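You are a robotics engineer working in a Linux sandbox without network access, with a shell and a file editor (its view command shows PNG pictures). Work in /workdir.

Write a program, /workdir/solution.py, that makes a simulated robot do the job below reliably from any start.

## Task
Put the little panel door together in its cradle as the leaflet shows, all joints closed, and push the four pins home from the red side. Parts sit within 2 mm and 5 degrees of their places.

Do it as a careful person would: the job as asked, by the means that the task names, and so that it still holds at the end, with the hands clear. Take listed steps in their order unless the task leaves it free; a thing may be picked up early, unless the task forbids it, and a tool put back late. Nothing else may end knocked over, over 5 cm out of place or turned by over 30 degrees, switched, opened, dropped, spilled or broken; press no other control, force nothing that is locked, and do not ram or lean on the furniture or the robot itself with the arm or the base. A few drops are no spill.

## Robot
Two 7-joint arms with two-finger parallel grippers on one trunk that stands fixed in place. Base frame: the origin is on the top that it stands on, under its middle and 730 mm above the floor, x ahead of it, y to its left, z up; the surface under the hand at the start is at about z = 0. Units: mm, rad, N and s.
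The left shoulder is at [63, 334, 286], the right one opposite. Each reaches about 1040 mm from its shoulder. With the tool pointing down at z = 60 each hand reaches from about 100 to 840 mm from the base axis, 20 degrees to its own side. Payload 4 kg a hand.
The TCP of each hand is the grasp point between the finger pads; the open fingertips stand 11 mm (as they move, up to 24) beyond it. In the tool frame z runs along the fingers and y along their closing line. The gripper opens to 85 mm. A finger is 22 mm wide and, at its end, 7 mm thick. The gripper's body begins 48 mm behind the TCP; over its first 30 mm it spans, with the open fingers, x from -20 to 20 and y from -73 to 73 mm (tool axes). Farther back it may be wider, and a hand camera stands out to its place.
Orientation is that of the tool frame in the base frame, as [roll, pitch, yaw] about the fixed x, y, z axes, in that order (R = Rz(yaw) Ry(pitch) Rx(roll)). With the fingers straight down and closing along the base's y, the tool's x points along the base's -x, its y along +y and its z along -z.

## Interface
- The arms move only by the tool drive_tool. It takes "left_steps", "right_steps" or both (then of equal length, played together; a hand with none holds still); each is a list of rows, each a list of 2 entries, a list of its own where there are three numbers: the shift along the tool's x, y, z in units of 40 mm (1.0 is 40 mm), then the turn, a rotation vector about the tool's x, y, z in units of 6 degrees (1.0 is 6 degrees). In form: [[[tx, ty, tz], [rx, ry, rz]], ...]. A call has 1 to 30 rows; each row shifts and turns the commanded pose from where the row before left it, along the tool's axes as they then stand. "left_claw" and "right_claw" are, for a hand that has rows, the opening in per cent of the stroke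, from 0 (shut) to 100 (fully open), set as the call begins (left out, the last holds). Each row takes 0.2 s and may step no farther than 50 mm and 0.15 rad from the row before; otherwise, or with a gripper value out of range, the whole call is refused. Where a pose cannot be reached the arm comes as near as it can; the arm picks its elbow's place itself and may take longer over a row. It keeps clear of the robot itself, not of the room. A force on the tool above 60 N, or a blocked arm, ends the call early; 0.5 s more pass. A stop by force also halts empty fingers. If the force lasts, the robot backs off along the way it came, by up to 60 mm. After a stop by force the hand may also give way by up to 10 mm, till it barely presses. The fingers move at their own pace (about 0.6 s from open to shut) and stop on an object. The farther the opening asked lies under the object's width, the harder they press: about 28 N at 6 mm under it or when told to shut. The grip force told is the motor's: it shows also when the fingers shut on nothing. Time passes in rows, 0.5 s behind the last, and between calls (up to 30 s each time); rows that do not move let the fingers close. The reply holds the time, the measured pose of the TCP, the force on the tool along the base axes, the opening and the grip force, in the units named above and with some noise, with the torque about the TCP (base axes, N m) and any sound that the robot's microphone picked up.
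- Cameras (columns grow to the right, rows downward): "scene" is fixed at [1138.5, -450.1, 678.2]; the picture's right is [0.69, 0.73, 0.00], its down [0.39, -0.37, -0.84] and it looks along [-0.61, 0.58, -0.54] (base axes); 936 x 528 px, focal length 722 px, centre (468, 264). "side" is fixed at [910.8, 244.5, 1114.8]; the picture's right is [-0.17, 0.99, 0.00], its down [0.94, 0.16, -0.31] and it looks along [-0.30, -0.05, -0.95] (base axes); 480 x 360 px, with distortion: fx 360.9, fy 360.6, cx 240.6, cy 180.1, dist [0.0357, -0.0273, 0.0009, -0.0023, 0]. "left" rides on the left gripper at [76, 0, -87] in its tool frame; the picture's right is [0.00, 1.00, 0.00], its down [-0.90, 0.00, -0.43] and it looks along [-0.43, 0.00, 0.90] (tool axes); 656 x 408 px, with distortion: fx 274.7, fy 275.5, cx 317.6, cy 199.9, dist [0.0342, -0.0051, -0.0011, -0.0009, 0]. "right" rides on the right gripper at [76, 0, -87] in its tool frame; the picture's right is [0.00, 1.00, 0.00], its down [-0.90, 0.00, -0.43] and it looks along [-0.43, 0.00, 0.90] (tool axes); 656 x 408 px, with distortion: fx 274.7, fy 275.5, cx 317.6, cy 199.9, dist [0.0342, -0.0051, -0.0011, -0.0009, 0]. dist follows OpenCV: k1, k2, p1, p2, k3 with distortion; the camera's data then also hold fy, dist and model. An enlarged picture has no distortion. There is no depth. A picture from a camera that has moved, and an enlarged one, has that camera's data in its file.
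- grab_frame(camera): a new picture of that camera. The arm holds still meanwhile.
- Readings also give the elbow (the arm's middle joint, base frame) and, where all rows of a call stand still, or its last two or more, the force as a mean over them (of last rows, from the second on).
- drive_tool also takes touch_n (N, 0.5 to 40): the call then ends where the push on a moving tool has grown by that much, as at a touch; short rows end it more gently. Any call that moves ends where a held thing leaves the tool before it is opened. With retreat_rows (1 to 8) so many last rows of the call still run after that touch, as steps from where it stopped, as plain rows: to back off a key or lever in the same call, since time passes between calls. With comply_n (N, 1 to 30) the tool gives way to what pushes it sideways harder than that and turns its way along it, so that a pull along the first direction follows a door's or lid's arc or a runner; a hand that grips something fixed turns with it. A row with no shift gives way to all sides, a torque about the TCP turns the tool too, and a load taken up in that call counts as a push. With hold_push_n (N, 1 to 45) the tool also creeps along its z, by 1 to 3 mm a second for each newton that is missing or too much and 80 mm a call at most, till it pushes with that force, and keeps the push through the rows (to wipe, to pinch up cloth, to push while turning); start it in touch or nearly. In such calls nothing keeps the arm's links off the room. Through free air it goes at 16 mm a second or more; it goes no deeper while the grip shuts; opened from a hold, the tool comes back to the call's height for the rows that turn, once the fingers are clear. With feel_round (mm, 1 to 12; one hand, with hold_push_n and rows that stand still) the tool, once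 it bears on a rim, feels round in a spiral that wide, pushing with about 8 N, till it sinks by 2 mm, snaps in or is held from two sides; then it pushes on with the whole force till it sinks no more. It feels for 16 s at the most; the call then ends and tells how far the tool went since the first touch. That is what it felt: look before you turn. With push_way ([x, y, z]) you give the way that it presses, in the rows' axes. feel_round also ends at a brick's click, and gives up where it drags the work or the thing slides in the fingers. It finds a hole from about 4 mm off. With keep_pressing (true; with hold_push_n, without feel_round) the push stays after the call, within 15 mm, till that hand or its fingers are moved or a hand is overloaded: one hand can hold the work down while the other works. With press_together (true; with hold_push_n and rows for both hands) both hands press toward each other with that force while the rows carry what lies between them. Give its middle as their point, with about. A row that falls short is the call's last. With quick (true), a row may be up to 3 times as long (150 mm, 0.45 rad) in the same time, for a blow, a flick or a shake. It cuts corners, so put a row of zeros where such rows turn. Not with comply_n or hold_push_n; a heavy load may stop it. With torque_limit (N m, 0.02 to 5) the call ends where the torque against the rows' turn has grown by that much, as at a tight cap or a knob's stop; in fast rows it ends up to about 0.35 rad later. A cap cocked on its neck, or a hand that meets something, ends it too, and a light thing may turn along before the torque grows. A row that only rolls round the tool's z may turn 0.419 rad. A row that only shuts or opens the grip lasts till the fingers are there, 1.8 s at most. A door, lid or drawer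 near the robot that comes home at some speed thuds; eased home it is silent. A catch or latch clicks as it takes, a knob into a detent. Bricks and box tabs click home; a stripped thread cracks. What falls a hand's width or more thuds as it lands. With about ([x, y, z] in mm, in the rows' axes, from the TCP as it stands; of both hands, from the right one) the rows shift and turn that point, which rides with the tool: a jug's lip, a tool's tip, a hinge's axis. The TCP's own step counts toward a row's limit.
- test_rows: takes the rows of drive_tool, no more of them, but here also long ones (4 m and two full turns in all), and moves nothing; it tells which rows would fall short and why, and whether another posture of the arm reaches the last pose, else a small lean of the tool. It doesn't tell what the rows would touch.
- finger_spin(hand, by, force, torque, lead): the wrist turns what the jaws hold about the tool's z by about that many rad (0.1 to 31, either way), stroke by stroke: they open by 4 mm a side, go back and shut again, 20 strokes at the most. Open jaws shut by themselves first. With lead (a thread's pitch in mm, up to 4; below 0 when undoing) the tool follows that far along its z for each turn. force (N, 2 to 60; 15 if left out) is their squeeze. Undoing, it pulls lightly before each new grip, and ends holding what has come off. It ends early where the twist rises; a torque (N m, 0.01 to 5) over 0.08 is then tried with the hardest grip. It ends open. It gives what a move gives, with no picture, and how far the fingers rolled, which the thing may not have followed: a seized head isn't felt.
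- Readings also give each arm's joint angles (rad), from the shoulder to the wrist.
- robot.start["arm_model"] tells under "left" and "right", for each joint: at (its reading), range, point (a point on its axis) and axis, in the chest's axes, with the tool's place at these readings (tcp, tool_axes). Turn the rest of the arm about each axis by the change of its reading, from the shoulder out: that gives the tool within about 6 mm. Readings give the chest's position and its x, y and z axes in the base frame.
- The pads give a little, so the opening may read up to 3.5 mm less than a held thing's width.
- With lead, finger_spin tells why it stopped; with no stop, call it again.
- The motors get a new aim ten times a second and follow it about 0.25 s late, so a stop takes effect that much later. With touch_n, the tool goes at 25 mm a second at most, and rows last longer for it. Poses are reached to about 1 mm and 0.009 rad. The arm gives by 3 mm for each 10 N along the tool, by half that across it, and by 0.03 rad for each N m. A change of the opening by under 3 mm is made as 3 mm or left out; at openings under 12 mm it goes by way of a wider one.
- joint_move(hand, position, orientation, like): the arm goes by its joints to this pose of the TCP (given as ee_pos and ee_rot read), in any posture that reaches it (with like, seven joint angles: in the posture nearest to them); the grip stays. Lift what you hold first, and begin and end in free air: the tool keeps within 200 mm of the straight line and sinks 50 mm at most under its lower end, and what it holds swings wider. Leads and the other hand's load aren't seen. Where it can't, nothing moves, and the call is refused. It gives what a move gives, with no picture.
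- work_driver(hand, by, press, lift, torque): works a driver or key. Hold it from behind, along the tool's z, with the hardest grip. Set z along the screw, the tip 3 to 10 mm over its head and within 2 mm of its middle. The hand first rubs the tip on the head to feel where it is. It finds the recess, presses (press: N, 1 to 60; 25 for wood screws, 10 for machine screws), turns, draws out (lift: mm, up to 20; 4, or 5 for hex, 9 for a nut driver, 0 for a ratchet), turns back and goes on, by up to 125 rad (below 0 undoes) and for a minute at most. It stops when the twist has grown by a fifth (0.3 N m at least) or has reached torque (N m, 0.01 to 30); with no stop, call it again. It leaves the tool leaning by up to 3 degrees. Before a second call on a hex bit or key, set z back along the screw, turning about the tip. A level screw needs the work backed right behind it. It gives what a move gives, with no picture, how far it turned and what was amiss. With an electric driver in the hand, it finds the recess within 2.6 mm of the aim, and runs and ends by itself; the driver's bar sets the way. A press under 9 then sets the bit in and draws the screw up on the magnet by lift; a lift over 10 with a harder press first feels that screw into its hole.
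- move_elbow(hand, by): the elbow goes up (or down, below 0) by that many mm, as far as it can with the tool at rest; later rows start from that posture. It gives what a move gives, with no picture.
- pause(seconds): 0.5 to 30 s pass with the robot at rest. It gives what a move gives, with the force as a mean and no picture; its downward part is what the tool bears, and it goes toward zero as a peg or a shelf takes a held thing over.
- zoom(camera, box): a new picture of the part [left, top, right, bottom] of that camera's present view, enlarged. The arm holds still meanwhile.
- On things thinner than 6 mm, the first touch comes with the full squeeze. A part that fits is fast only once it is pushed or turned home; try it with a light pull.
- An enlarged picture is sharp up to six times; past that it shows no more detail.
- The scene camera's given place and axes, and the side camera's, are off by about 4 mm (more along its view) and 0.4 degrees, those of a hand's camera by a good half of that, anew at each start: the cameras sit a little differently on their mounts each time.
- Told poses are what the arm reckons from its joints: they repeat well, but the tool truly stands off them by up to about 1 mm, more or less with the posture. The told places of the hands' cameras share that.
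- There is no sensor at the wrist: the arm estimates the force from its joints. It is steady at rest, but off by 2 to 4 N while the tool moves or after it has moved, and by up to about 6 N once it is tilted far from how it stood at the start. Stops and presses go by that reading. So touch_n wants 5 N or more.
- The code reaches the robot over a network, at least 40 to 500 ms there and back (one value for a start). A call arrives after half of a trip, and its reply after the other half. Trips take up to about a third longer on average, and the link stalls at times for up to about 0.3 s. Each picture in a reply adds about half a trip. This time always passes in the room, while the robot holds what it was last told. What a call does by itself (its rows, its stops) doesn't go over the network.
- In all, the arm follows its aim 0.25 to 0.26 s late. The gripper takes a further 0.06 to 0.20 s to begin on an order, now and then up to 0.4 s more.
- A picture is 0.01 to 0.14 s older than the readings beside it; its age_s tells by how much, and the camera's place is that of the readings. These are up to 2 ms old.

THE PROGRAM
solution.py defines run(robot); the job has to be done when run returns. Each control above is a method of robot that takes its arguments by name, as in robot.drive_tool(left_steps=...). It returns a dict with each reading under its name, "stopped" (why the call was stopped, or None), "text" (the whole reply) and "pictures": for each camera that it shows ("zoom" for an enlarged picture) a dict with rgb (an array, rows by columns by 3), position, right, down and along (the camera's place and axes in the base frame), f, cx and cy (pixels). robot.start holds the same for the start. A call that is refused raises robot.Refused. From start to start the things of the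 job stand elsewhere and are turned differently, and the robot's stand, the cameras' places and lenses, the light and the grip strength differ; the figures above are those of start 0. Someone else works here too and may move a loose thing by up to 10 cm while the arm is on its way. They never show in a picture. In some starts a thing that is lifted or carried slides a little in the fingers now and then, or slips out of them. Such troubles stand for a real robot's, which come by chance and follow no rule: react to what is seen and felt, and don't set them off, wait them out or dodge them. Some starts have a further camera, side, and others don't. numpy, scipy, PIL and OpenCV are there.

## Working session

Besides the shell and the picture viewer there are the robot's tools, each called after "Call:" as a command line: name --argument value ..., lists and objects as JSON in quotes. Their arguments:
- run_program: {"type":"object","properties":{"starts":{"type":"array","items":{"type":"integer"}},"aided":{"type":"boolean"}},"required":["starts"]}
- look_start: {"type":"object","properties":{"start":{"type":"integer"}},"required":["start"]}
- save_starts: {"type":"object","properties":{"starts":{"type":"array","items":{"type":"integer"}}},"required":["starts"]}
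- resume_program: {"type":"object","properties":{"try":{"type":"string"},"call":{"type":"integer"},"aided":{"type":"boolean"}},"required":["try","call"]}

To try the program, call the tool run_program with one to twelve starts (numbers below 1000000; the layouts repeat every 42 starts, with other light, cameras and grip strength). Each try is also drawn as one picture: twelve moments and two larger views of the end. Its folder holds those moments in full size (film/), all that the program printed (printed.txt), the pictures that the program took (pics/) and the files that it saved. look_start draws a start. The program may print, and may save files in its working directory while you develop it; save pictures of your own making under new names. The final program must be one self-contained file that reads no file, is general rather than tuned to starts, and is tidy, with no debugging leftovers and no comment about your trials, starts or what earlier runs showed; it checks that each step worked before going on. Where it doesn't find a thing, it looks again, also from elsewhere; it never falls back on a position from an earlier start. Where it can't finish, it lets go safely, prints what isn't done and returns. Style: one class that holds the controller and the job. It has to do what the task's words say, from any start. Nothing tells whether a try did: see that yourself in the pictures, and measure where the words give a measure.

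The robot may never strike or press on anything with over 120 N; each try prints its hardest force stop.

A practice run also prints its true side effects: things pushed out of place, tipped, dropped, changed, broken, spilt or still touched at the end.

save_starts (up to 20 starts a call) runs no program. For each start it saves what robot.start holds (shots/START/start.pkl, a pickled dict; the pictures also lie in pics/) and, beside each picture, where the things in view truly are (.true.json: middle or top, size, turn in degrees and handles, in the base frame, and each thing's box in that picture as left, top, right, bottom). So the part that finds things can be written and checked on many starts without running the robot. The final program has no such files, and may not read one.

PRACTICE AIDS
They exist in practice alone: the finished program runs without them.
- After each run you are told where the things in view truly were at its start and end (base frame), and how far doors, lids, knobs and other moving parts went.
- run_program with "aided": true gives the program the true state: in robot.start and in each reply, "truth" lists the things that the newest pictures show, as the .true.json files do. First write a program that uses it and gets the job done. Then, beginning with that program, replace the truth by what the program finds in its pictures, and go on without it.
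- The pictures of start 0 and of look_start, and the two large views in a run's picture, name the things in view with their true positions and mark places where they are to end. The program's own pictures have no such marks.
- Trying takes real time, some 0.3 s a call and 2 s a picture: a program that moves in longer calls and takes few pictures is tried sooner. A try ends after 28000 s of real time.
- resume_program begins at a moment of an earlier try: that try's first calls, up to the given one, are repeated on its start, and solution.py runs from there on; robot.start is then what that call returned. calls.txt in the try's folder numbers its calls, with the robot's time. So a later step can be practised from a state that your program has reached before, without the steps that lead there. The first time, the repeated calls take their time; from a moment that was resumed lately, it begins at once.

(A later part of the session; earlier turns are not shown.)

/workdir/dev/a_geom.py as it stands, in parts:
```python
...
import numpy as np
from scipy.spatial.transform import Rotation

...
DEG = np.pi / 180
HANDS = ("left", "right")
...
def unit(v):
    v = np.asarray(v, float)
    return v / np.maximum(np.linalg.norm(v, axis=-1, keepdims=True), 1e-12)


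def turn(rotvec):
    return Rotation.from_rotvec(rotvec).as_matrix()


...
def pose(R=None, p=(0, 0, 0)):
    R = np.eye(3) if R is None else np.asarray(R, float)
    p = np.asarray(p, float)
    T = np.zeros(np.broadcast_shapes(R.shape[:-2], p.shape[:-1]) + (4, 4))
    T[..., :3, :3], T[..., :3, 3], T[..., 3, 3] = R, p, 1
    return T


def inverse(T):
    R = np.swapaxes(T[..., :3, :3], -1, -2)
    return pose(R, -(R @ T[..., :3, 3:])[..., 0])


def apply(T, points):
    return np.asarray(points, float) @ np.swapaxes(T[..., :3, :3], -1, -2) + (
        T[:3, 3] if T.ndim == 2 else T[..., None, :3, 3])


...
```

```bash
cd /workdir; head -16 runs/005_start3/printed.txt | cut -c1-170; cat > dev/sheet.py <<'EOF'
import sys,pickle
from PIL import Image, ImageDraw
def sheet(ims,out,cols=3,labels=None,maxw=1970):
    ims=[Image.fromarray(i) if not isinstance(i,Image.Image) else i for i in ims]
    w,h=ims[0].size; sc=min(1,maxw/(w*cols)); w,h=int(w*sc),int(h*sc)
    W=Image.new('RGB',(w*cols,h*((len(ims)+cols-1)//cols)))
    for i,im in enumerate(ims):
        im=im.resize((w,h),Image.LANCZOS) if im.size!=(w,h) else im.copy()
        ImageDraw.Draw(im).text((3,3),str(labels[i] if labels else i),fill=(0,255,255))
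        W.paste(im,((i%cols)*w,(i//cols)*h))
    W.save(out)
if __name__=='__main__':
    L=pickle.load(open(sys.argv[1],'rb')); idx=list(map(int,sys.argv[2:])) or range(len(L))
    sheet([L[i]['rgb'] for i in idx],'/workdir/pics/a.png',3,[f"{i} {L[i].get('tag')}" for i in idx])
    print([(i,p.get('tag')) for i,p in enumerate(L)])
EOF
python3 dev/sheet.py runs/005_start3/log.pkl 0 1 2 3 4 5 6 7 8 9 10 11
```

```text
 right t 2.1 err [-0.5  0.4  0.8] [ 0.09 -0.   -0.02] F [-0.4, -0.7, -0.9] op 85.3 0.0  []
zero right t 2.9 err [0. 0. 0.] [-0.06  0.    0.  ] F [-0.5, -0.7, -0.9] op 85.3 0.0  []
zero right t 3.7 err [0. 0. 0.] [-0.06  0.    0.  ] F [-0.4, -0.7, -0.9] op 85.3 0.0  []
zero right t 4.4 err [0. 0. 0.] [-0.06  0.    0.  ] F [-0.4, -0.7, -0.9] op 85.3 0.0  []
small [0.5, 0, 0] right t 5.2 err [ 0.9 -0.4  0. ] [-0.06  0.    0.  ] F [-0.2, 0.1, -0.7] op 85.3 0.0  []
small [0.5, 0, 0] right t 6.0 err [ 0.3 -0.3  0.1] [-0.06  0.    0.  ] F [-0.3, 0.1, -0.7] op 85.3 0.0  []
small [0, 0.5, 0] right t 6.7 err [ 0.3 -0.8  0.1] [-0.06  0.    0.  ] F [-0.2, 0.1, -0.7] op 85.3 0.1  []
small [0, 1, 0] right t 7.5 err [ 0.9 -0.3 -0.2] [-0.06  0.    0.  ] F [0.5, -0.2, 0.1] op 85.3 0.0  []
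small [0, 0, -1] right t 8.3 err [ 0.8 -0.4 -0.3] [-0.06  0.    0.  ] F [0.1, -0.8, 0.5] op 85.3 0.0  []
small [0, 0, 1] right t 9.0 err [ 0.9 -0.4 -0.2] [-0.06  0.    0.  ] F [0.1, -1.3, 0.9] op 85.3 0.0  []
small [0, 0, -10] right t 9.8 err [ 1.  -0.4 -0.6] [-0.06  0.11  0.  ] F [0.1, -0.2, 1.7] op 85.3 0.1  []
cradle jm dq 0.91 dt 3.1 dev 0.01 left t 12.9 err [ 0.05  0.1  -0.4 ] [ 0.09 -0.08  0.3 ] F [0.3, -0.1, -0.5] op 85.3 0.0  []
REFUSED it found no way there; nothing moved [ 0.18  1.07  0.    0.28 -0.14  2.18 -0.04] -0.13494693013215375
cradle jm dq 0.68 dt 2.9 dev 0.02 left t 15.8 err [ 0.58  0.03 -0.21] [ 0.08  0.28 -0.2 ] F [1.1, 1.4, 0.4] op 85.3 0.1  []
cradle jm dq 1.49 dt 5.2 dev 0.01 left t 21.0 err [ 0.08  0.2  -0.56] [-0.17 -0.02  0.18] F [-0.4, 0.7, -1.1] op 85.3 0.1  []
cradle jm dq 0.90 dt 3.4 dev 0.06 left t 24.4 err [-0.09  0.32 -0.02] [-0.1   0.06 -0.11] F [1.1, -0.7, 0.7] op 85.3 0.0  []
[(0, 'cradle'), (1, 'cradle'), (2, 'cradle'), (3, 'cradle'), (4, 'cradleend'), (5, 'cradleend'), (6, 'cradleend'), (7, 'rail'), (8, 'rail'), (9, 'rail'), (10, 'rail'), (11, 'board'), (12, 'board'), (13, 'board'), (14, 'panel'), (15, 'panel'), (16, 'panel'), (17, 'leaflet'), (18, 'sboard'), (19, 'sboard'), (20, 'sboard'), (21, 'sboard'), (22, 'stileend'), (23, 'stileend'), (24, 'stileend')]
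```

View /workdir/pics/a.png

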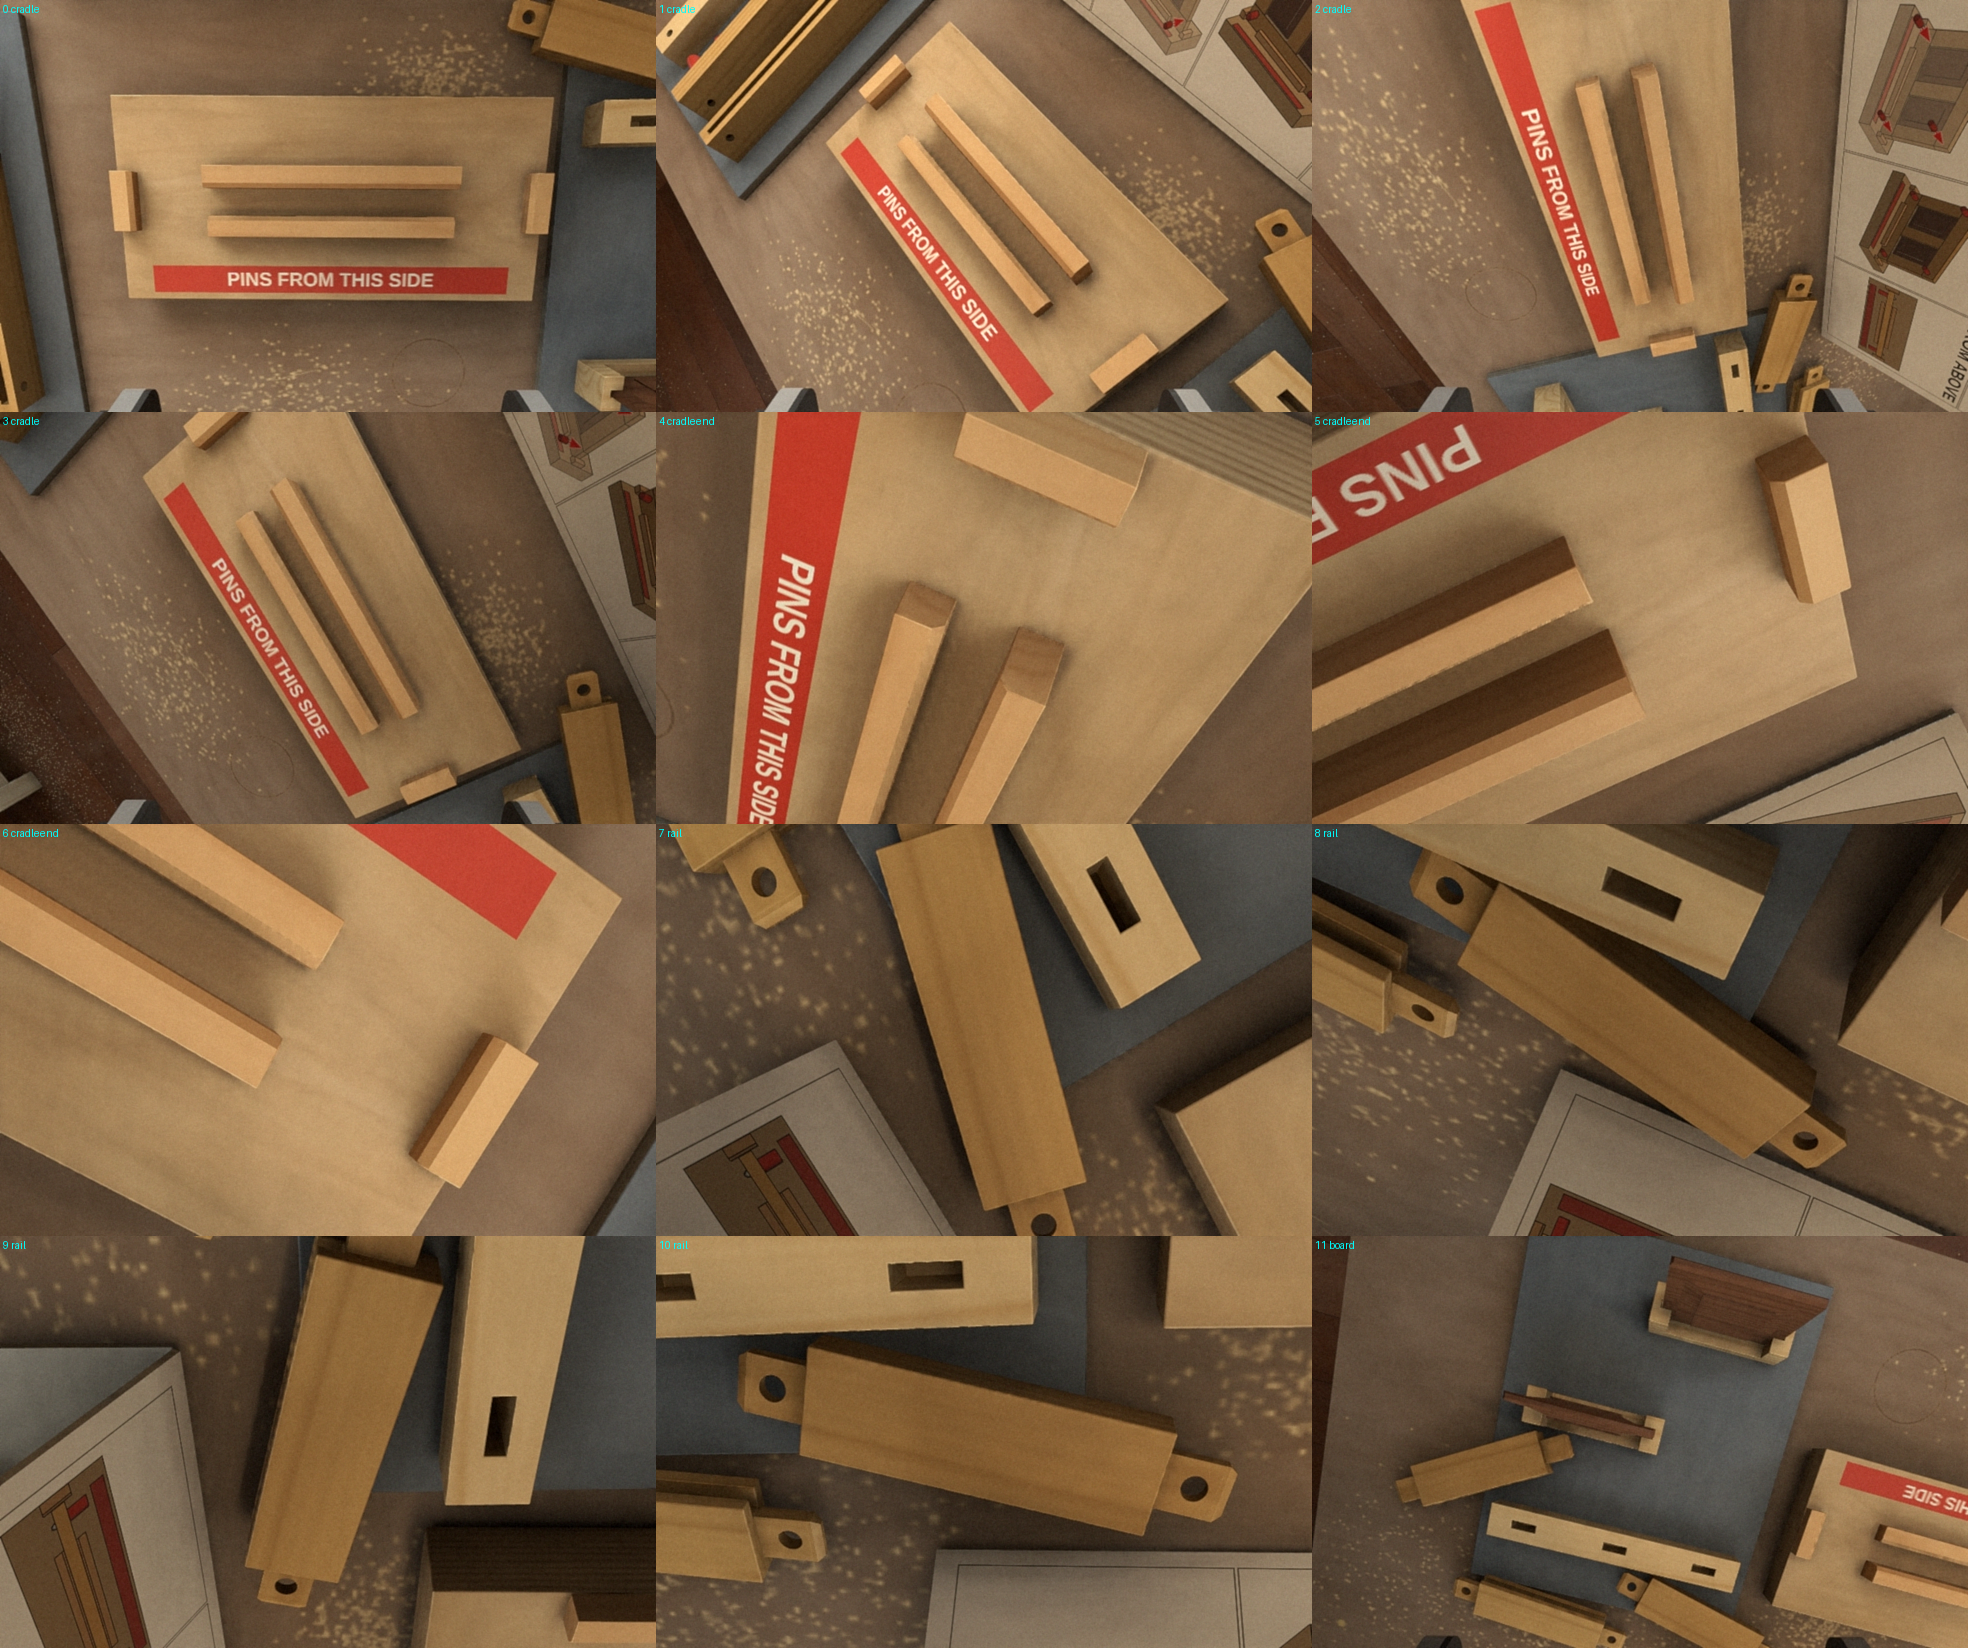

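```bash
cd /workdir; python3 dev/sheet.py runs/005_start3/log.pkl 12 13 14 15 16 17 18 19 21 22 23 24 >/dev/null
```

```text
(no output)
```

View /workdir/pics/a.png

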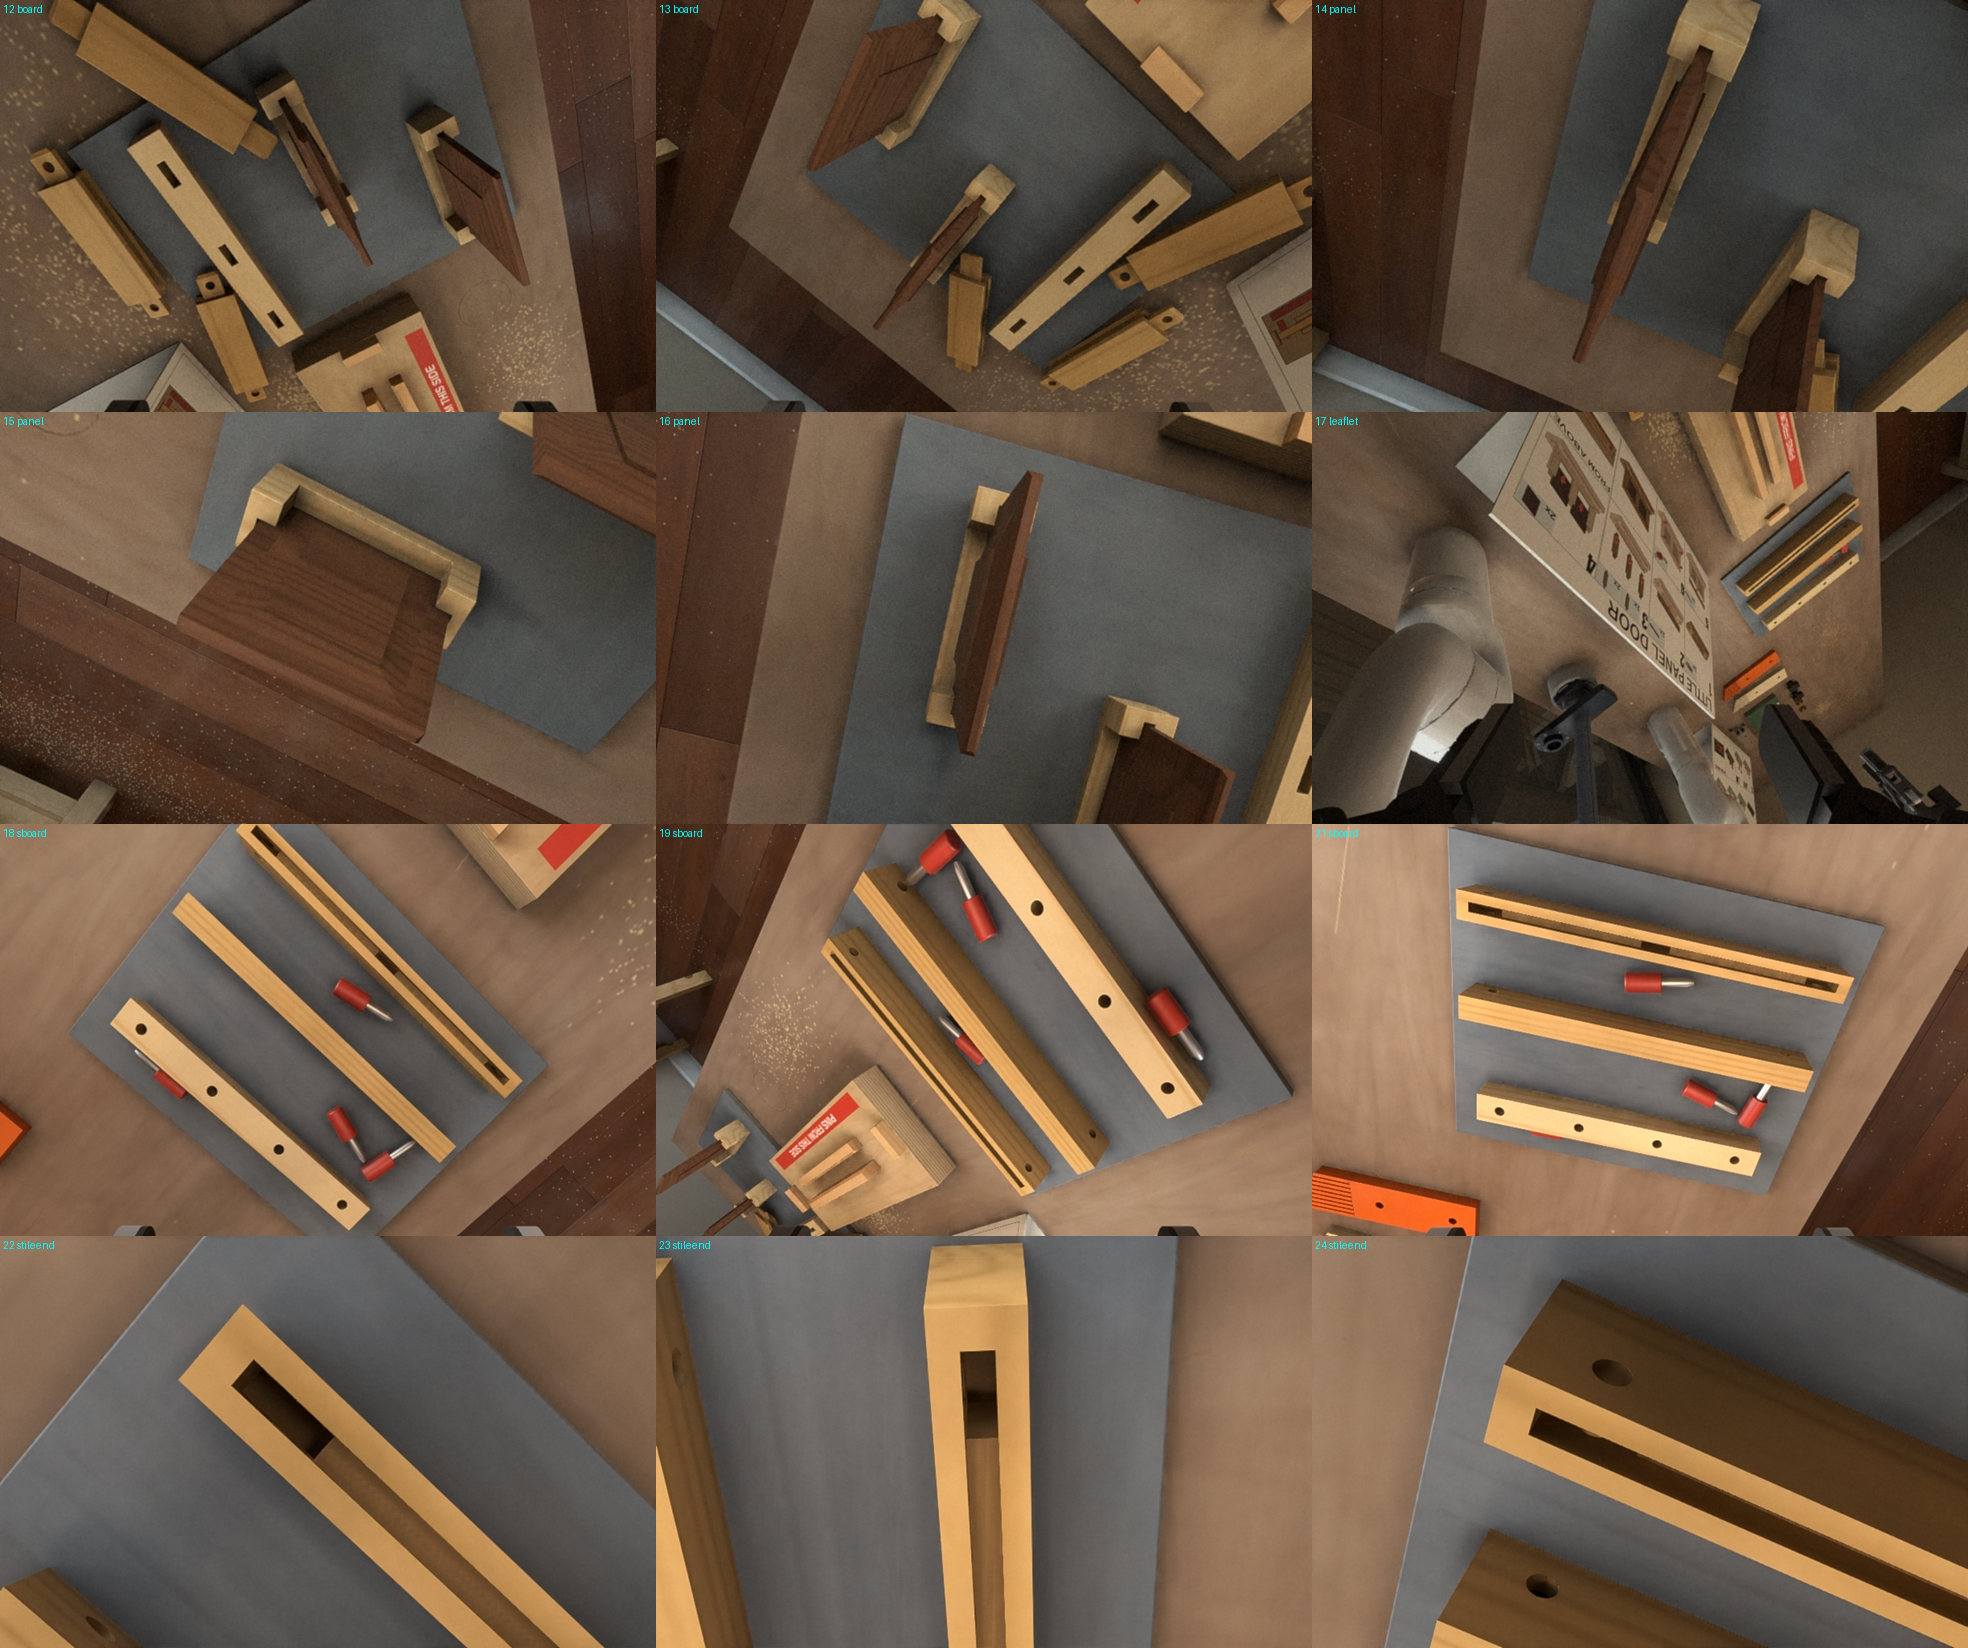

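```bash
cd /workdir; cat > dev/tri.py <<'EOF'
import pickle
exec(open('/workdir/dev/a_geom.py').read())
np.set_printoptions(precision=1,suppress=True,linewidth=170)
L=pickle.load(open('/workdir/runs/005_start3/log.pkl','rb'))
order=[list(range(12)),[12,13,14,15,16,17,18,19,21,22,23,24]]
def ray(sh,u,v):
    i=order[sh][int(v//412)*3+int(u//656)]; u%=656; v%=412
    v*=408/408
    p=L[i]; d=p['along']+p['right']*(u-p['cx'])/p['f']+p['down']*(v-p['cy'])/p['f']
    return p['position'],unit(d)
def tri(sh,*uv):
    A=0;b=0
    for u,v in uv:
        o,d=ray(sh,u,v); M=np.eye(3)-np.outer(d,d); A=A+M; b=b+M@o
    return np.linalg.solve(A,b)
def onz(sh,u,v,z):
    o,d=ray(sh,u,v); return o+d*(z-o[2])/d[2]
def loc(c,yaw): 
    T=inverse(pose(turn([0,0,yaw*DEG]),[c[0],c[1],0])); return lambda p: apply(T,p)
print(L[0]['rgb'].shape)
C=loc([510,180],90)
print('base',[C(onz(0,u,v,40)) for u,v in((111,95),(553,97),(532,299),(129,297))])
print('corner',C(tri(0,(129,297),(826,147),(144,477))), C(tri(0,(553,97),(1228,299),(1746,324),(520,750))))
print('stripe',[C(onz(0,u,v,40)) for u,v in((153,265),(508,268),(507,293),(154,292))])
print('backf',[C(onz(0,u,v,63)) for u,v in((201,165),(462,167),(462,183),(202,182))])
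print('front',C(tri(0,(208,236),(898,146),(237,522),(895,614))), [C(onz(0,u,v,55)) for u,v in((208,236),(455,238),(455,221),(208,219))])
print('stop',C(tri(0,(109,171),(897,55),(1117,527))),[C(onz(0,u,v,54)) for u,v in((109,171),(131,171),(114,231))])
print('rail',[onz(0,u,v,27) for u,v in((808,1347),(800,1455),(1143,1535),(1175,1433))])
Rl=loc([402,383],167)
print('rail',[Rl(onz(0,u,v,27)) for u,v in((808,1347),(800,1455),(1143,1535),(1175,1433))])
print('tenon',[Rl(onz(0,u,v,21)) for u,v in((1172,1450),(1228,1463),(1236,1473),(1222,1516),(1214,1521),(1156,1508),(1194,1489),(772,1389),(1181,1489),(1207,1489))])
Bd=loc([547,479],91)
print('rack',[Bd(onz(0,u,v,35)) for u,v in((1491,1503),(1486,1534),(1733,1592),(1740,1562))],Bd(tri(1,(129,151),(991,333))))
print('board',[Bd(onz(0,u,v,9)) for u,v in((1470,1570),(1831,1285))],Bd(tri(1,(69,150),(900,300))))
print('stand',[Bd(onz(0,u,v,49)) for u,v in((1527,1385),(1521,1422),(1658,1454),(1665,1418),(1654,1280),(1649,1320),(1788,1358))])
Sb=loc([539,-161],92)
print('sboard',[Sb(onz(1,u,v,9)) for u,v in((69,1030),(547,1063),(1449,828),(1884,927),(1768,1192),(1456,1131))])
print('prack',[Sb(onz(1,u,v,35)) for u,v in((130,997),(111,1023),(351,1230),(370,1210),(141,1028),(212,1091),(279,1149),(342,1204))])
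S=loc([536,-76],-178)
print('stile',[S(onz(1,u,v,45)) for u,v in((243,1304),(179,1380),(254,1360),(232,1386))], S(tri(1,(334,1438),(967,1439))),S(tri(1,(315,1459),(998,1438))))
EOF
python3 dev/tri.py
```

```text
(412, 656, 3)
base [array([-145.1,   70.2,   40. ]), array([152.3,  70.1,  40. ]), array([152.8, -68.4,  40. ]), array([-146. ,  -68.1,   40. ])]
corner [-149.8  -69.8   31.3] [152.3  70.9  38.5]
stripe [array([-126.3,  -44.3,   40. ]), array([132.8, -45.4,  40. ]), array([133.8, -64. ,  40. ]), array([-127.2,  -64.2,   40. ])]
backf [array([-81.4,  23.8,  63. ]), array([88. , 23.2, 63. ]), array([88.7, 13.2, 63. ]), array([-81.3,  13.2,  63. ])]
front [-82.4 -21.6  50.1] [array([-81.3, -22.2,  55. ]), array([ 88.6, -22.9,  55. ]), array([ 87.8, -11.4,  55. ]), array([-80.7, -10.7,  55. ])]
stop [-142.    21.    56.8] [array([-145.4,   20.4,   54. ]), array([-130.7,   20.4,   54. ]), array([-146. ,  -19.1,   54. ])]
rail [array([433.9, 436.5,  27. ]), array([399.3, 444.5,  27. ]), array([372. , 330.5,  27. ]), array([406.9, 323. ,  27. ])]
rail [array([-19.1, -59.3,  27. ]), array([ 16.5, -59.3,  27. ]), array([17.4, 57.9, 27. ]), array([-18.2,  57.3,  27. ])]
tenon [array([-10.9,  59.2,  21. ]), array([-10.8,  77.8,  21. ]), array([-8.2, 81.4, 21. ]), array([ 7.1, 82.2, 21. ]), array([ 9.5, 80.2, 21. ]), array([ 9.5, 60.3, 21. ]), array([ 0.2, 70.2, 21. ]), array([ -1.3, -71.7,  21. ]), array([ 1.1, 66.2, 21. ]), array([-0.8, 74.3, 21. ])]
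rack [array([110. ,  81.7,  35. ]), array([109.5, 109.1,  35. ]), array([-111.8,  107.3,   35. ]), array([-109.9,   79.6,   35. ])] [108.7  95.5  37. ]
board [array([124.5, 152.9,   9. ]), array([-121.2, -157.2,    9. ])] [120.1  52.8 104.9]
stand [array([ 95.6, -18.4,  49. ]), array([94.8, 10. , 49. ]), array([-16.4,   7.5,  49. ]), array([-14.8, -20.8,  49. ]), array([  18.4, -114.2,   49. ]), array([ 15.2, -86.8,  49. ]), array([-95.1, -86.9,  49. ])]
sboard [array([-124.3,  153.6,    9. ]), array([ 125.7, -154.1,    9. ]), array([123. , 154.8,   9. ]), array([ 124.7, -154.9,    9. ]), array([-122.3, -157.8,    9. ]), array([-127.8,  154.6,    9. ])]
prack [array([-63.6, 124.2,  35. ]), array([-88.7, 123.2,  35. ]), array([ -87. , -128.9,   35. ]), array([ -63. , -128.1,   35. ]), array([-76. , 104.1,  35. ]), array([-76.2,  33.2,  35. ]), array([-75.5, -37. ,  35. ]), array([ -75.1, -107.2,   35. ])]
stile [array([134.6,  -7.5,  45. ]), array([134.5,  10.6,  45. ]), array([126.6,  -1.6,  45. ]), array([126.5,   4.7,  45. ])] [106.3   0.8  39.1] [106.2   0.5  39. ]
```

```bash
cd /workdir; sed -i 's/^from scipy.spatial.transform import Rotation/from scipy.spatial import ConvexHull\nfrom scipy.spatial.transform import Rotation/' dev/a_geom.py; cat > dev/m.py <<'EOF'
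import pickle,sys
exec(open('/workdir/dev/a_geom.py').read())
sys.path.insert(0,'/workdir/dev'); from sheet import sheet
np.set_printoptions(precision=2,suppress=True,linewidth=170)
def block(x,y,z):
    s=lambda v:(-v,v) if np.isscalar(v) else v
    return np.array(list(product(s(x),s(y),s(z))),float)
def both(pts,axis):
    m=np.ones(3); m[axis]=-1
    return [pts,pts*m]
def ring(c,r,n,k=12):
    u=np.roll(n,1); v=np.cross(n,u); a=np.arange(k)*2*np.pi/k
    return np.array(c)+r*(np.cos(a)[:,None]*u+np.sin(a)[:,None]*v),np.array(n,float)
def cradle(d):
    P=[block(d['L'],d['W'],(0,40))]
    P.append(np.r_[block(d['fl'],(d['fi'],d['fo']),(40,d['bh']-d['cz'])),block(d['fl'],(d['fi']+d['cy'],d['fo']),(d['bh'],)*2)])
    P.append(np.r_[block(d['fl'],(-d['fo'],-d['fi']),(40,d['fh']-d['cz'])),block(d['fl'],(-d['fo'],-d['fi']-d['cy']),(d['fh'],)*2)])
    P+=both(np.r_[block((d['si'],d['so']),d['sw'],(40,d['sh']-d['cz'])),block((d['si']+d['cy'],d['so']),d['sw'],(d['sh'],)*2)],0)
    return P,[(np.array([[-d['rl'],-d['r0'],40],[d['rl'],-d['r0'],40],[d['rl'],-d['r1'],40],[-d['rl'],-d['r1'],40]]),Z)]
def stile(d):
    P=[block(135,9,(-18,18-d['md']))]+both(block(135,(d['g'],9),(18-d['md'],18)),1)+both(block((d['e'],135),d['g'],(18-d['md'],18)),0)+both(block((d['m'],d['m2']),d['g'],(18-d['md'],18-d['gd'])),0)
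    return P,[ring([sx*d['hx'],sy*9,d['hz']],d['hr'],sy*Y) for sx in(-1,1) for sy in(-1,1)]
def rail(d,gs=(1,),holes=True):
    x0=-18+d['gd']*(-1 in gs); x1=18-d['gd']*(1 in gs)
    P=both(block(18,(d['g'],9),d['b']),1)+[block((x0,x1),d['g'],d['b'])]
    P+=both(np.r_[block(d['tw'],d['tt'],(d['b'],83-d['cl'])),block(d['tw']-d['cx'],d['tt']-d['cy'],(83,83))],2)
    return P,[ring([0,sy*d['tt'],sz*d['hz']],d['hr'],sy*Y) for sz in(-1,1) for sy in(-1,1)] if holes else []
def panel(d):
    P=[np.r_[block(d['w'],d['t'],d['h']-d['cl']),block(d['w']-d['cx'],d['t']-d['cy'],d['h'])],np.r_[block(d['w']-d['i'],d['t'],d['h']-d['i']),block(d['w']-d['j'],d['T'],d['h']-d['j'])]]
    return P,[]
def rboard(d):
    P=[block(125,155,(0,9)),block(d['rl'],(d['r0'],d['r1']),(9,d['rh']))]
    for c in([d['ax'],d['ay'],0],[d['bx'],d['by'],0]):
        P+=[block(d['sl'],d['sw'],(9,d['s0']))+c]
        for q in both(block((d['sm'],d['sl']),d['g'],(d['s0'],d['sh'])),0)+[r for q in both(block((d['si'],d['sl']),(d['g'],d['sw']),(d['s0'],d['sh'])),0) for r in both(q,1)]: P.append(q+c)
    return P,[(np.array([[x-d['hl'],d['hy']-d['hw'],d['rh']],[x+d['hl'],d['hy']-d['hw'],d['rh']],[x+d['hl'],d['hy']+d['hw'],d['rh']],[x-d['hl'],d['hy']+d['hw'],d['rh']]]),Z) for x in(-d['hx'],0,d['hx'])]
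def sboard(d):
    return [block(125,155,(0,9)),block((d['r0'],d['r1']),d['rl'],(9,d['rh']))],[ring([d['hx'],y*d['hy'],d['rh']],d['hr'],Z) for y in(-1.5,-.5,.5,1.5)]
def build(fn,d):
    P,M=fn(d); off=np.cumsum([0]+[len(p) for p in P]+[len(m[0]) for m in M])
    planes=[];E=[]
    for k,p in enumerate(P):
        h=ConvexHull(p); eq=np.unique(np.round(h.equations,6)+0,axis=0); planes.append(eq)
        on=abs(p@eq[:,:3].T+eq[:,3])<1e-3
        for a,b in combinations(range(len(eq)),2):
            i=np.nonzero(on[:,a]&on[:,b])[0]
            if len(i)<2: continue
            t=p[i]@np.cross(eq[a,:3],eq[b,:3])
            if np.ptp(t)>1e-3: E.append((off[k]+i[t.argmin()],off[k]+i[t.argmax()],eq[a,:3],eq[b,:3],0))
    for k,(m,n) in enumerate(M):
        o=off[len(P)+k]; E+=[(o+i,o+(i+1)%len(m),n,n,1) for i in range(len(m))]
    V=np.concatenate(P+[m[0] for m in M]); K=max(map(len,planes))
    PL=np.array([np.r_[e,np.tile([0,0,0,-1.],(K-len(e),1))] for e in planes])
    ins=lambda q:((np.einsum('nc,skc->nsk',q,PL[...,:3])+PL[...,3]).max(-1)<1e-4).any(-1)
    S=[]
    for i,j,n1,n2,mark in E:
        l=np.linalg.norm(V[j]-V[i]); n=max(1,int(round(l/np.clip(l/8,2,6)))); t=(np.arange(n)+.5)/n; p=V[i]+t[:,None]*(V[j]-V[i])
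        keep=np.ones(n,bool)
        if not mark:
            e=np.linalg.pinv(np.array([n1,n2])).T*.1
            cnt=sum(ins(p+a*e[0]+b*e[1]).astype(int) for a in(-1,1) for b in(-1,1)); keep=(cnt==1)|(cnt==3)
        S+=[(i,j,tt) for tt in t[keep]]
    S=np.array(S); return Record(i=S[:,0].astype(int),j=S[:,1].astype(int),t=S[:,2],PL=PL,fn=fn)
def pts(m,d):
    P,M=m.fn(d); V=np.concatenate(P+[x[0] for x in M]); return V[m.i]+m.t[:,None]*(V[m.j]-V[m.i]),unit(V[m.j]-V[m.i])
def hidden(PL,p,c):
    dirs=unit(c-p); o=np.einsum('nc,skc->nsk',p,PL[...,:3])+PL[...,3]+.05; s=np.einsum('nc,skc->nsk',dirs,PL[...,:3])
    with np.errstate(all='ignore'): t=-o/s
    lo=np.where(s<0,t,-1e9).max(-1); hi=np.where(s>0,t,np.where((s==0)&(o>0),-1e9,1e9)).min(-1)
    return (hi>np.maximum(lo,0)+.1).any(-1)
def camT(pic,c): return pose(np.array([pic['right'],pic['down'],pic['along']]).T,pic['position'])@pose(turn(c[3:]),c[:3])
def proj(pic,c,p):
    q=apply(inverse(camT(pic,c)),p); return q[:,:2]/q[:,2:]*pic['f']+[pic['cx']+OFF,pic['cy']+OFF]
OFF=-.5
def peaks(pic,uv,tg,R):
    n=tg[:,::-1]*[-1,1]; s=np.arange(-R-1,R+1.01,.5); img=pic['rgb'].astype(np.float32)
    pr=0
    for k in(-3,-1.5,0,1.5,3):
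        g=(uv[:,None]+n[:,None]*s[None,:,None]+tg[:,None]*k).astype(np.float32); pr=pr+cv2.remap(img,g[...,0],g[...,1],cv2.INTER_LINEAR,borderMode=cv2.BORDER_REPLICATE)/5
    g=np.linalg.norm(pr[:,4:]-pr[:,:-4],axis=-1)/(pr[:,2:-2].mean(-1)+30); s=s[2:-2]
    pk=np.zeros_like(g,bool); pk[:,1:-1]=(g[:,1:-1]>g[:,:-2])&(g[:,1:-1]>=g[:,2:])
    sc=pk*g/(g+.1)*np.exp(-(s/R)**2*1.5); i=np.clip(sc.argmax(1),1,len(s)-2); r=np.arange(len(g))
    a,b,c=g[r,i-1],g[r,i],g[r,i+1]
    return n,s[i]+.25*(a-c)/np.minimum(a-2*b+c,-1e-6)*pk[r,i],b*pk[r,i]
def solve(L,objs,cams,free,sched=(12,8,5,4,3,2.5,2.5),draw=None,fixcam=False):
    # objs: list of [fn,dims,T,view idx]; free: {fn:[keys]}
    keys=[(f,k) for f in free for k in free[f]]; no=len(objs); hs=list(cams)
    d0={(o[0],k):o[1][k] for o in objs for k in o[1]}
    for R in sched:
        N=6*no+6*len(hs)+len(keys); H=np.zeros((N,N)); g=np.zeros(N); res=[]; ov={}
        for oi,(fn,d,T,idx) in enumerate(objs):
            m=build(fn,d); p,t=pts(m,d); dp={k:(pts(m,{**d,k:d[k]+.01})[0]-p)/.01 for f,k in keys if f is fn}
            for vi in idx:
                pic=L[vi]; c=cams[pic['hand']]; C=camT(pic,c); w=apply(T,p); uv=proj(pic,c,w)
                ok=~hidden(m.PL,p,apply(inverse(T),C[:3,3]))&(uv>8).all(1)&(uv<[648,404]).all(1)
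                if ok.sum()<3: continue
                w,uv=w[ok],uv[ok]; tg=unit(proj(pic,c,w+t[ok]@T[:3,:3].T*.1)-uv)
                n,r,st=peaks(pic,uv,tg,R)
                G=np.stack([((proj(pic,c,w+e*.01)-uv)*n).sum(1)/.01 for e in np.eye(3)],1)
                J=np.zeros((len(w),N)); J[:,6*oi:6*oi+6]=np.c_[G,np.cross(w-T[:3,3],G)]
                o=6*no+6*hs.index(pic['hand']); J[:,o:o+6]=-np.c_[G@C[:3,:3],np.cross(w-C[:3,3],G)@C[:3,:3]]
                for ki,(f,k) in enumerate(keys):
                    if f is fn: J[:,6*no+6*len(hs)+ki]=(G*(dp[k][ok]@T[:3,:3].T)).sum(1)
                wt=(st>.05)*st/(st+.1)/(1+(r/(R/3))**2)
                H+=J.T@(J*wt[:,None]); g+=J.T@(wt*r); res.append((vi,round(float(np.median(abs(r[st>.08])/np.linalg.norm(G,axis=1)[st>.08])),2)))
                im=ov.setdefault(vi,pic['rgb'].copy())
                for u in uv: cv2.circle(im,tuple(np.round(u*8).astype(int)),6,(0,255,255),-1,cv2.LINE_AA,3)
        pr=np.r_[np.tile([.01]*3+[10]*3,no),np.tile(np.array([1/4]*3+[1/.004**2]*3)*(1e8 if fixcam else 5),len(hs)),np.ones(len(keys))*.5]
        x=np.r_[np.zeros(6*no),np.zeros(6*len(hs)) if fixcam else np.concatenate([cams[h] for h in hs]),np.zeros(len(keys))]
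        s=np.linalg.solve(H+np.diag(pr),g-pr*x)
        for oi,o in enumerate(objs): o[2]=pose(turn(s[6*oi+3:6*oi+6])@o[2][:3,:3],o[2][:3,3]+s[6*oi:6*oi+3])
        for k,h in enumerate(hs): cams[h]=cams[h]+s[6*no+6*k:6*no+6*k+6]
        for ki,(f,k) in enumerate(keys): next(o for o in objs if o[0] is f)[1][k]+=s[6*no+6*len(hs)+ki]
    print('res mm',res)
    for o in objs: print(o[0].__name__,o[2][:3,3],Rotation.from_matrix(o[2][:3,:3]).as_euler('xyz',degrees=True),{k:round(float(v),2) for k,v in o[1].items()})
    for h in hs: print(h,cams[h][:3],cams[h][3:]/DEG)
    if draw: sheet([ov[i] for i in draw],'/workdir/pics/a.png',3,draw)
def up(c,yaw): return pose(turn([0,0,yaw*DEG]),c)
def flat(c,yaw): return pose(turn([0,0,yaw*DEG])@turn([np.pi/2,0,0]),c)
EOF
cat > dev/m1.py <<'EOF'
exec(open('/workdir/dev/m.py').read())
L=pickle.load(open('/workdir/runs/005_start3/log.pkl','rb'))
cams={h:np.zeros(6) for h in HANDS}
dc=dict(L=150,W=70,fl=85,fi=9.5,fo=23.5,bh=63,fh=54,cz=3,cy=3,si=135.5,so=149.5,sw=20,sh=54,rl=130,r0=45,r1=64)
o=[[cradle,dc,up([510,180,0],90),list(range(7))]]
solve(L,o,cams,{},(12,8,5))
solve(L,o,cams,{cradle:[k for k in dc if k not in'LW']},(6,5,4,3,3,2.5,2.5))
dr=dict(b=59,g=3.25,gd=7,tw=10,tt=3,cl=4,cx=2,cy=1.5,hz=71,hr=4)
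db=dict(rl=110,r0=81,r1=109,rh=35,ax=40,ay=-5,bx=-40,by=-100,sl=56,sw=14,s0=20,sh=49,g=3.3,sm=48,si=41,hl=10.5,hw=3.3,hy=95,hx=80)
dp=dict(w=47.5,h=66.5,t=3,T=7,cl=3,cx=1.5,cy=1,i=10,j=22)
o+=[[rail,dr,flat([402,383,18],167),[7,8,9,10]],[rboard,db,up([547,479,0],91),[7,8,9,10,11,12,13,14,15,16]],[panel,dp,up([648,441,77.5],91),[11,12,13,14,15,16]]]
solve(L,o[1:],cams,{},(12,8,5),fixcam=True)
solve(L,o,cams,{cradle:[k for k in dc if k not in'LW'],rail:['b','tw','tt','cl','cx','cy','hz','hr'],rboard:list(db),panel:['t','T','cl','cx','cy','i','j']},(8,6,5,4,3,3,2.5,2.5),draw=[4,5,8,10,11,13,14,15,16])
pickle.dump((cams,dc,dr,db,dp),open('/workdir/dev/m1.pkl','wb'))
EOF
python3 dev/m1.py 2>&1 | tail -12
```

```text
rail [401.88 384.47  17.52] [ 90.14  -0.18 167.01] {'b': 59.0, 'g': 3.25, 'gd': 7.0, 'tw': 10.0, 'tt': 3.0, 'cl': 4.0, 'cx': 2.0, 'cy': 1.5, 'hz': 71.0, 'hr': 4.0}
rboard [546.37 480.39  -0.28] [ 0.14 -0.36 91.54] {'rl': 110.0, 'r0': 81.0, 'r1': 109.0, 'rh': 35.0, 'ax': 40.0, 'ay': -5.0, 'bx': -40.0, 'by': -100.0, 'sl': 56.0, 'sw': 14.0, 's0': 20.0, 'sh': 49.0, 'g': 3.3, 'sm': 48.0, 'si': 41.0, 'hl': 10.5, 'hw': 3.3, 'hy': 95.0, 'hx': 80.0}
panel [647.69 442.36  77.12] [ 0.05  0.2  91.6 ] {'w': 47.5, 'h': 66.5, 't': 3.0, 'T': 7.0, 'cl': 3.0, 'cx': 1.5, 'cy': 1.0, 'i': 10.0, 'j': 22.0}
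left [-0.46 -0.2   0.28] [-0.12 -0.07 -0.56]
right [0. 0. 0.] [0. 0. 0.]
res mm [(0, 0.36), (1, 0.59), (2, 0.2), (3, 0.35), (4, 0.24), (5, 0.1), (6, 0.16), (7, 0.33), (8, 0.1), (9, 0.23), (10, 0.06), (7, 0.37), (8, 0.12), (9, 0.15), (10, 0.16), (11, 0.28), (12, 0.32), (13, 0.27), (14, 0.27), (15, 0.14), (16, 0.24), (11, 0.25), (12, 0.3), (13, 0.3), (14, 0.16), (15, 0.26), (16, 0.17)]
cradle [509.95 182.08  -0.66] [-0.1  -0.06 90.15] {'L': 150.0, 'W': 70.0, 'fl': 85.06, 'fi': 9.3, 'fo': 23.33, 'bh': 63.94, 'fh': 53.74, 'cz': 3.22, 'cy': 2.9, 'si': 135.72, 'so': 149.75, 'sw': 19.98, 'sh': 53.71, 'rl': 129.97, 'r0': 45.34, 'r1': 65.06}
rail [401.81 384.8   18.19] [ 89.89  -0.87 166.57] {'b': 58.89, 'g': 3.25, 'gd': 7.0, 'tw': 9.86, 'tt': 2.81, 'cl': 2.71, 'cx': 2.35, 'cy': 0.82, 'hz': 71.17, 'hr': 4.35}
rboard [546.25 480.34  -0.12] [ 0.02 -0.01 91.46] {'rl': 110.02, 'r0': 80.68, 'r1': 108.95, 'rh': 35.0, 'ax': 40.02, 'ay': -5.26, 'bx': -39.98, 'by': -100.36, 'sl': 55.12, 'sw': 14.09, 's0': 20.98, 'sh': 49.1, 'g': 2.95, 'sm': 48.95, 'si': 39.9, 'hl': 10.32, 'hw': 3.3, 'hy': 94.82, 'hx': 80.0}
panel [647.58 442.79  78.33] [ 0.11  0.24 91.58] {'w': 47.5, 'h': 66.5, 't': 2.58, 'T': 6.75, 'cl': 3.93, 'cx': 1.88, 'cy': 1.3, 'i': 11.3, 'j': 22.89}
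left [-0.29  1.85  0.37] [ 0.2  -0.14 -0.26]
right [0. 0. 0.] [0. 0. 0.]
```

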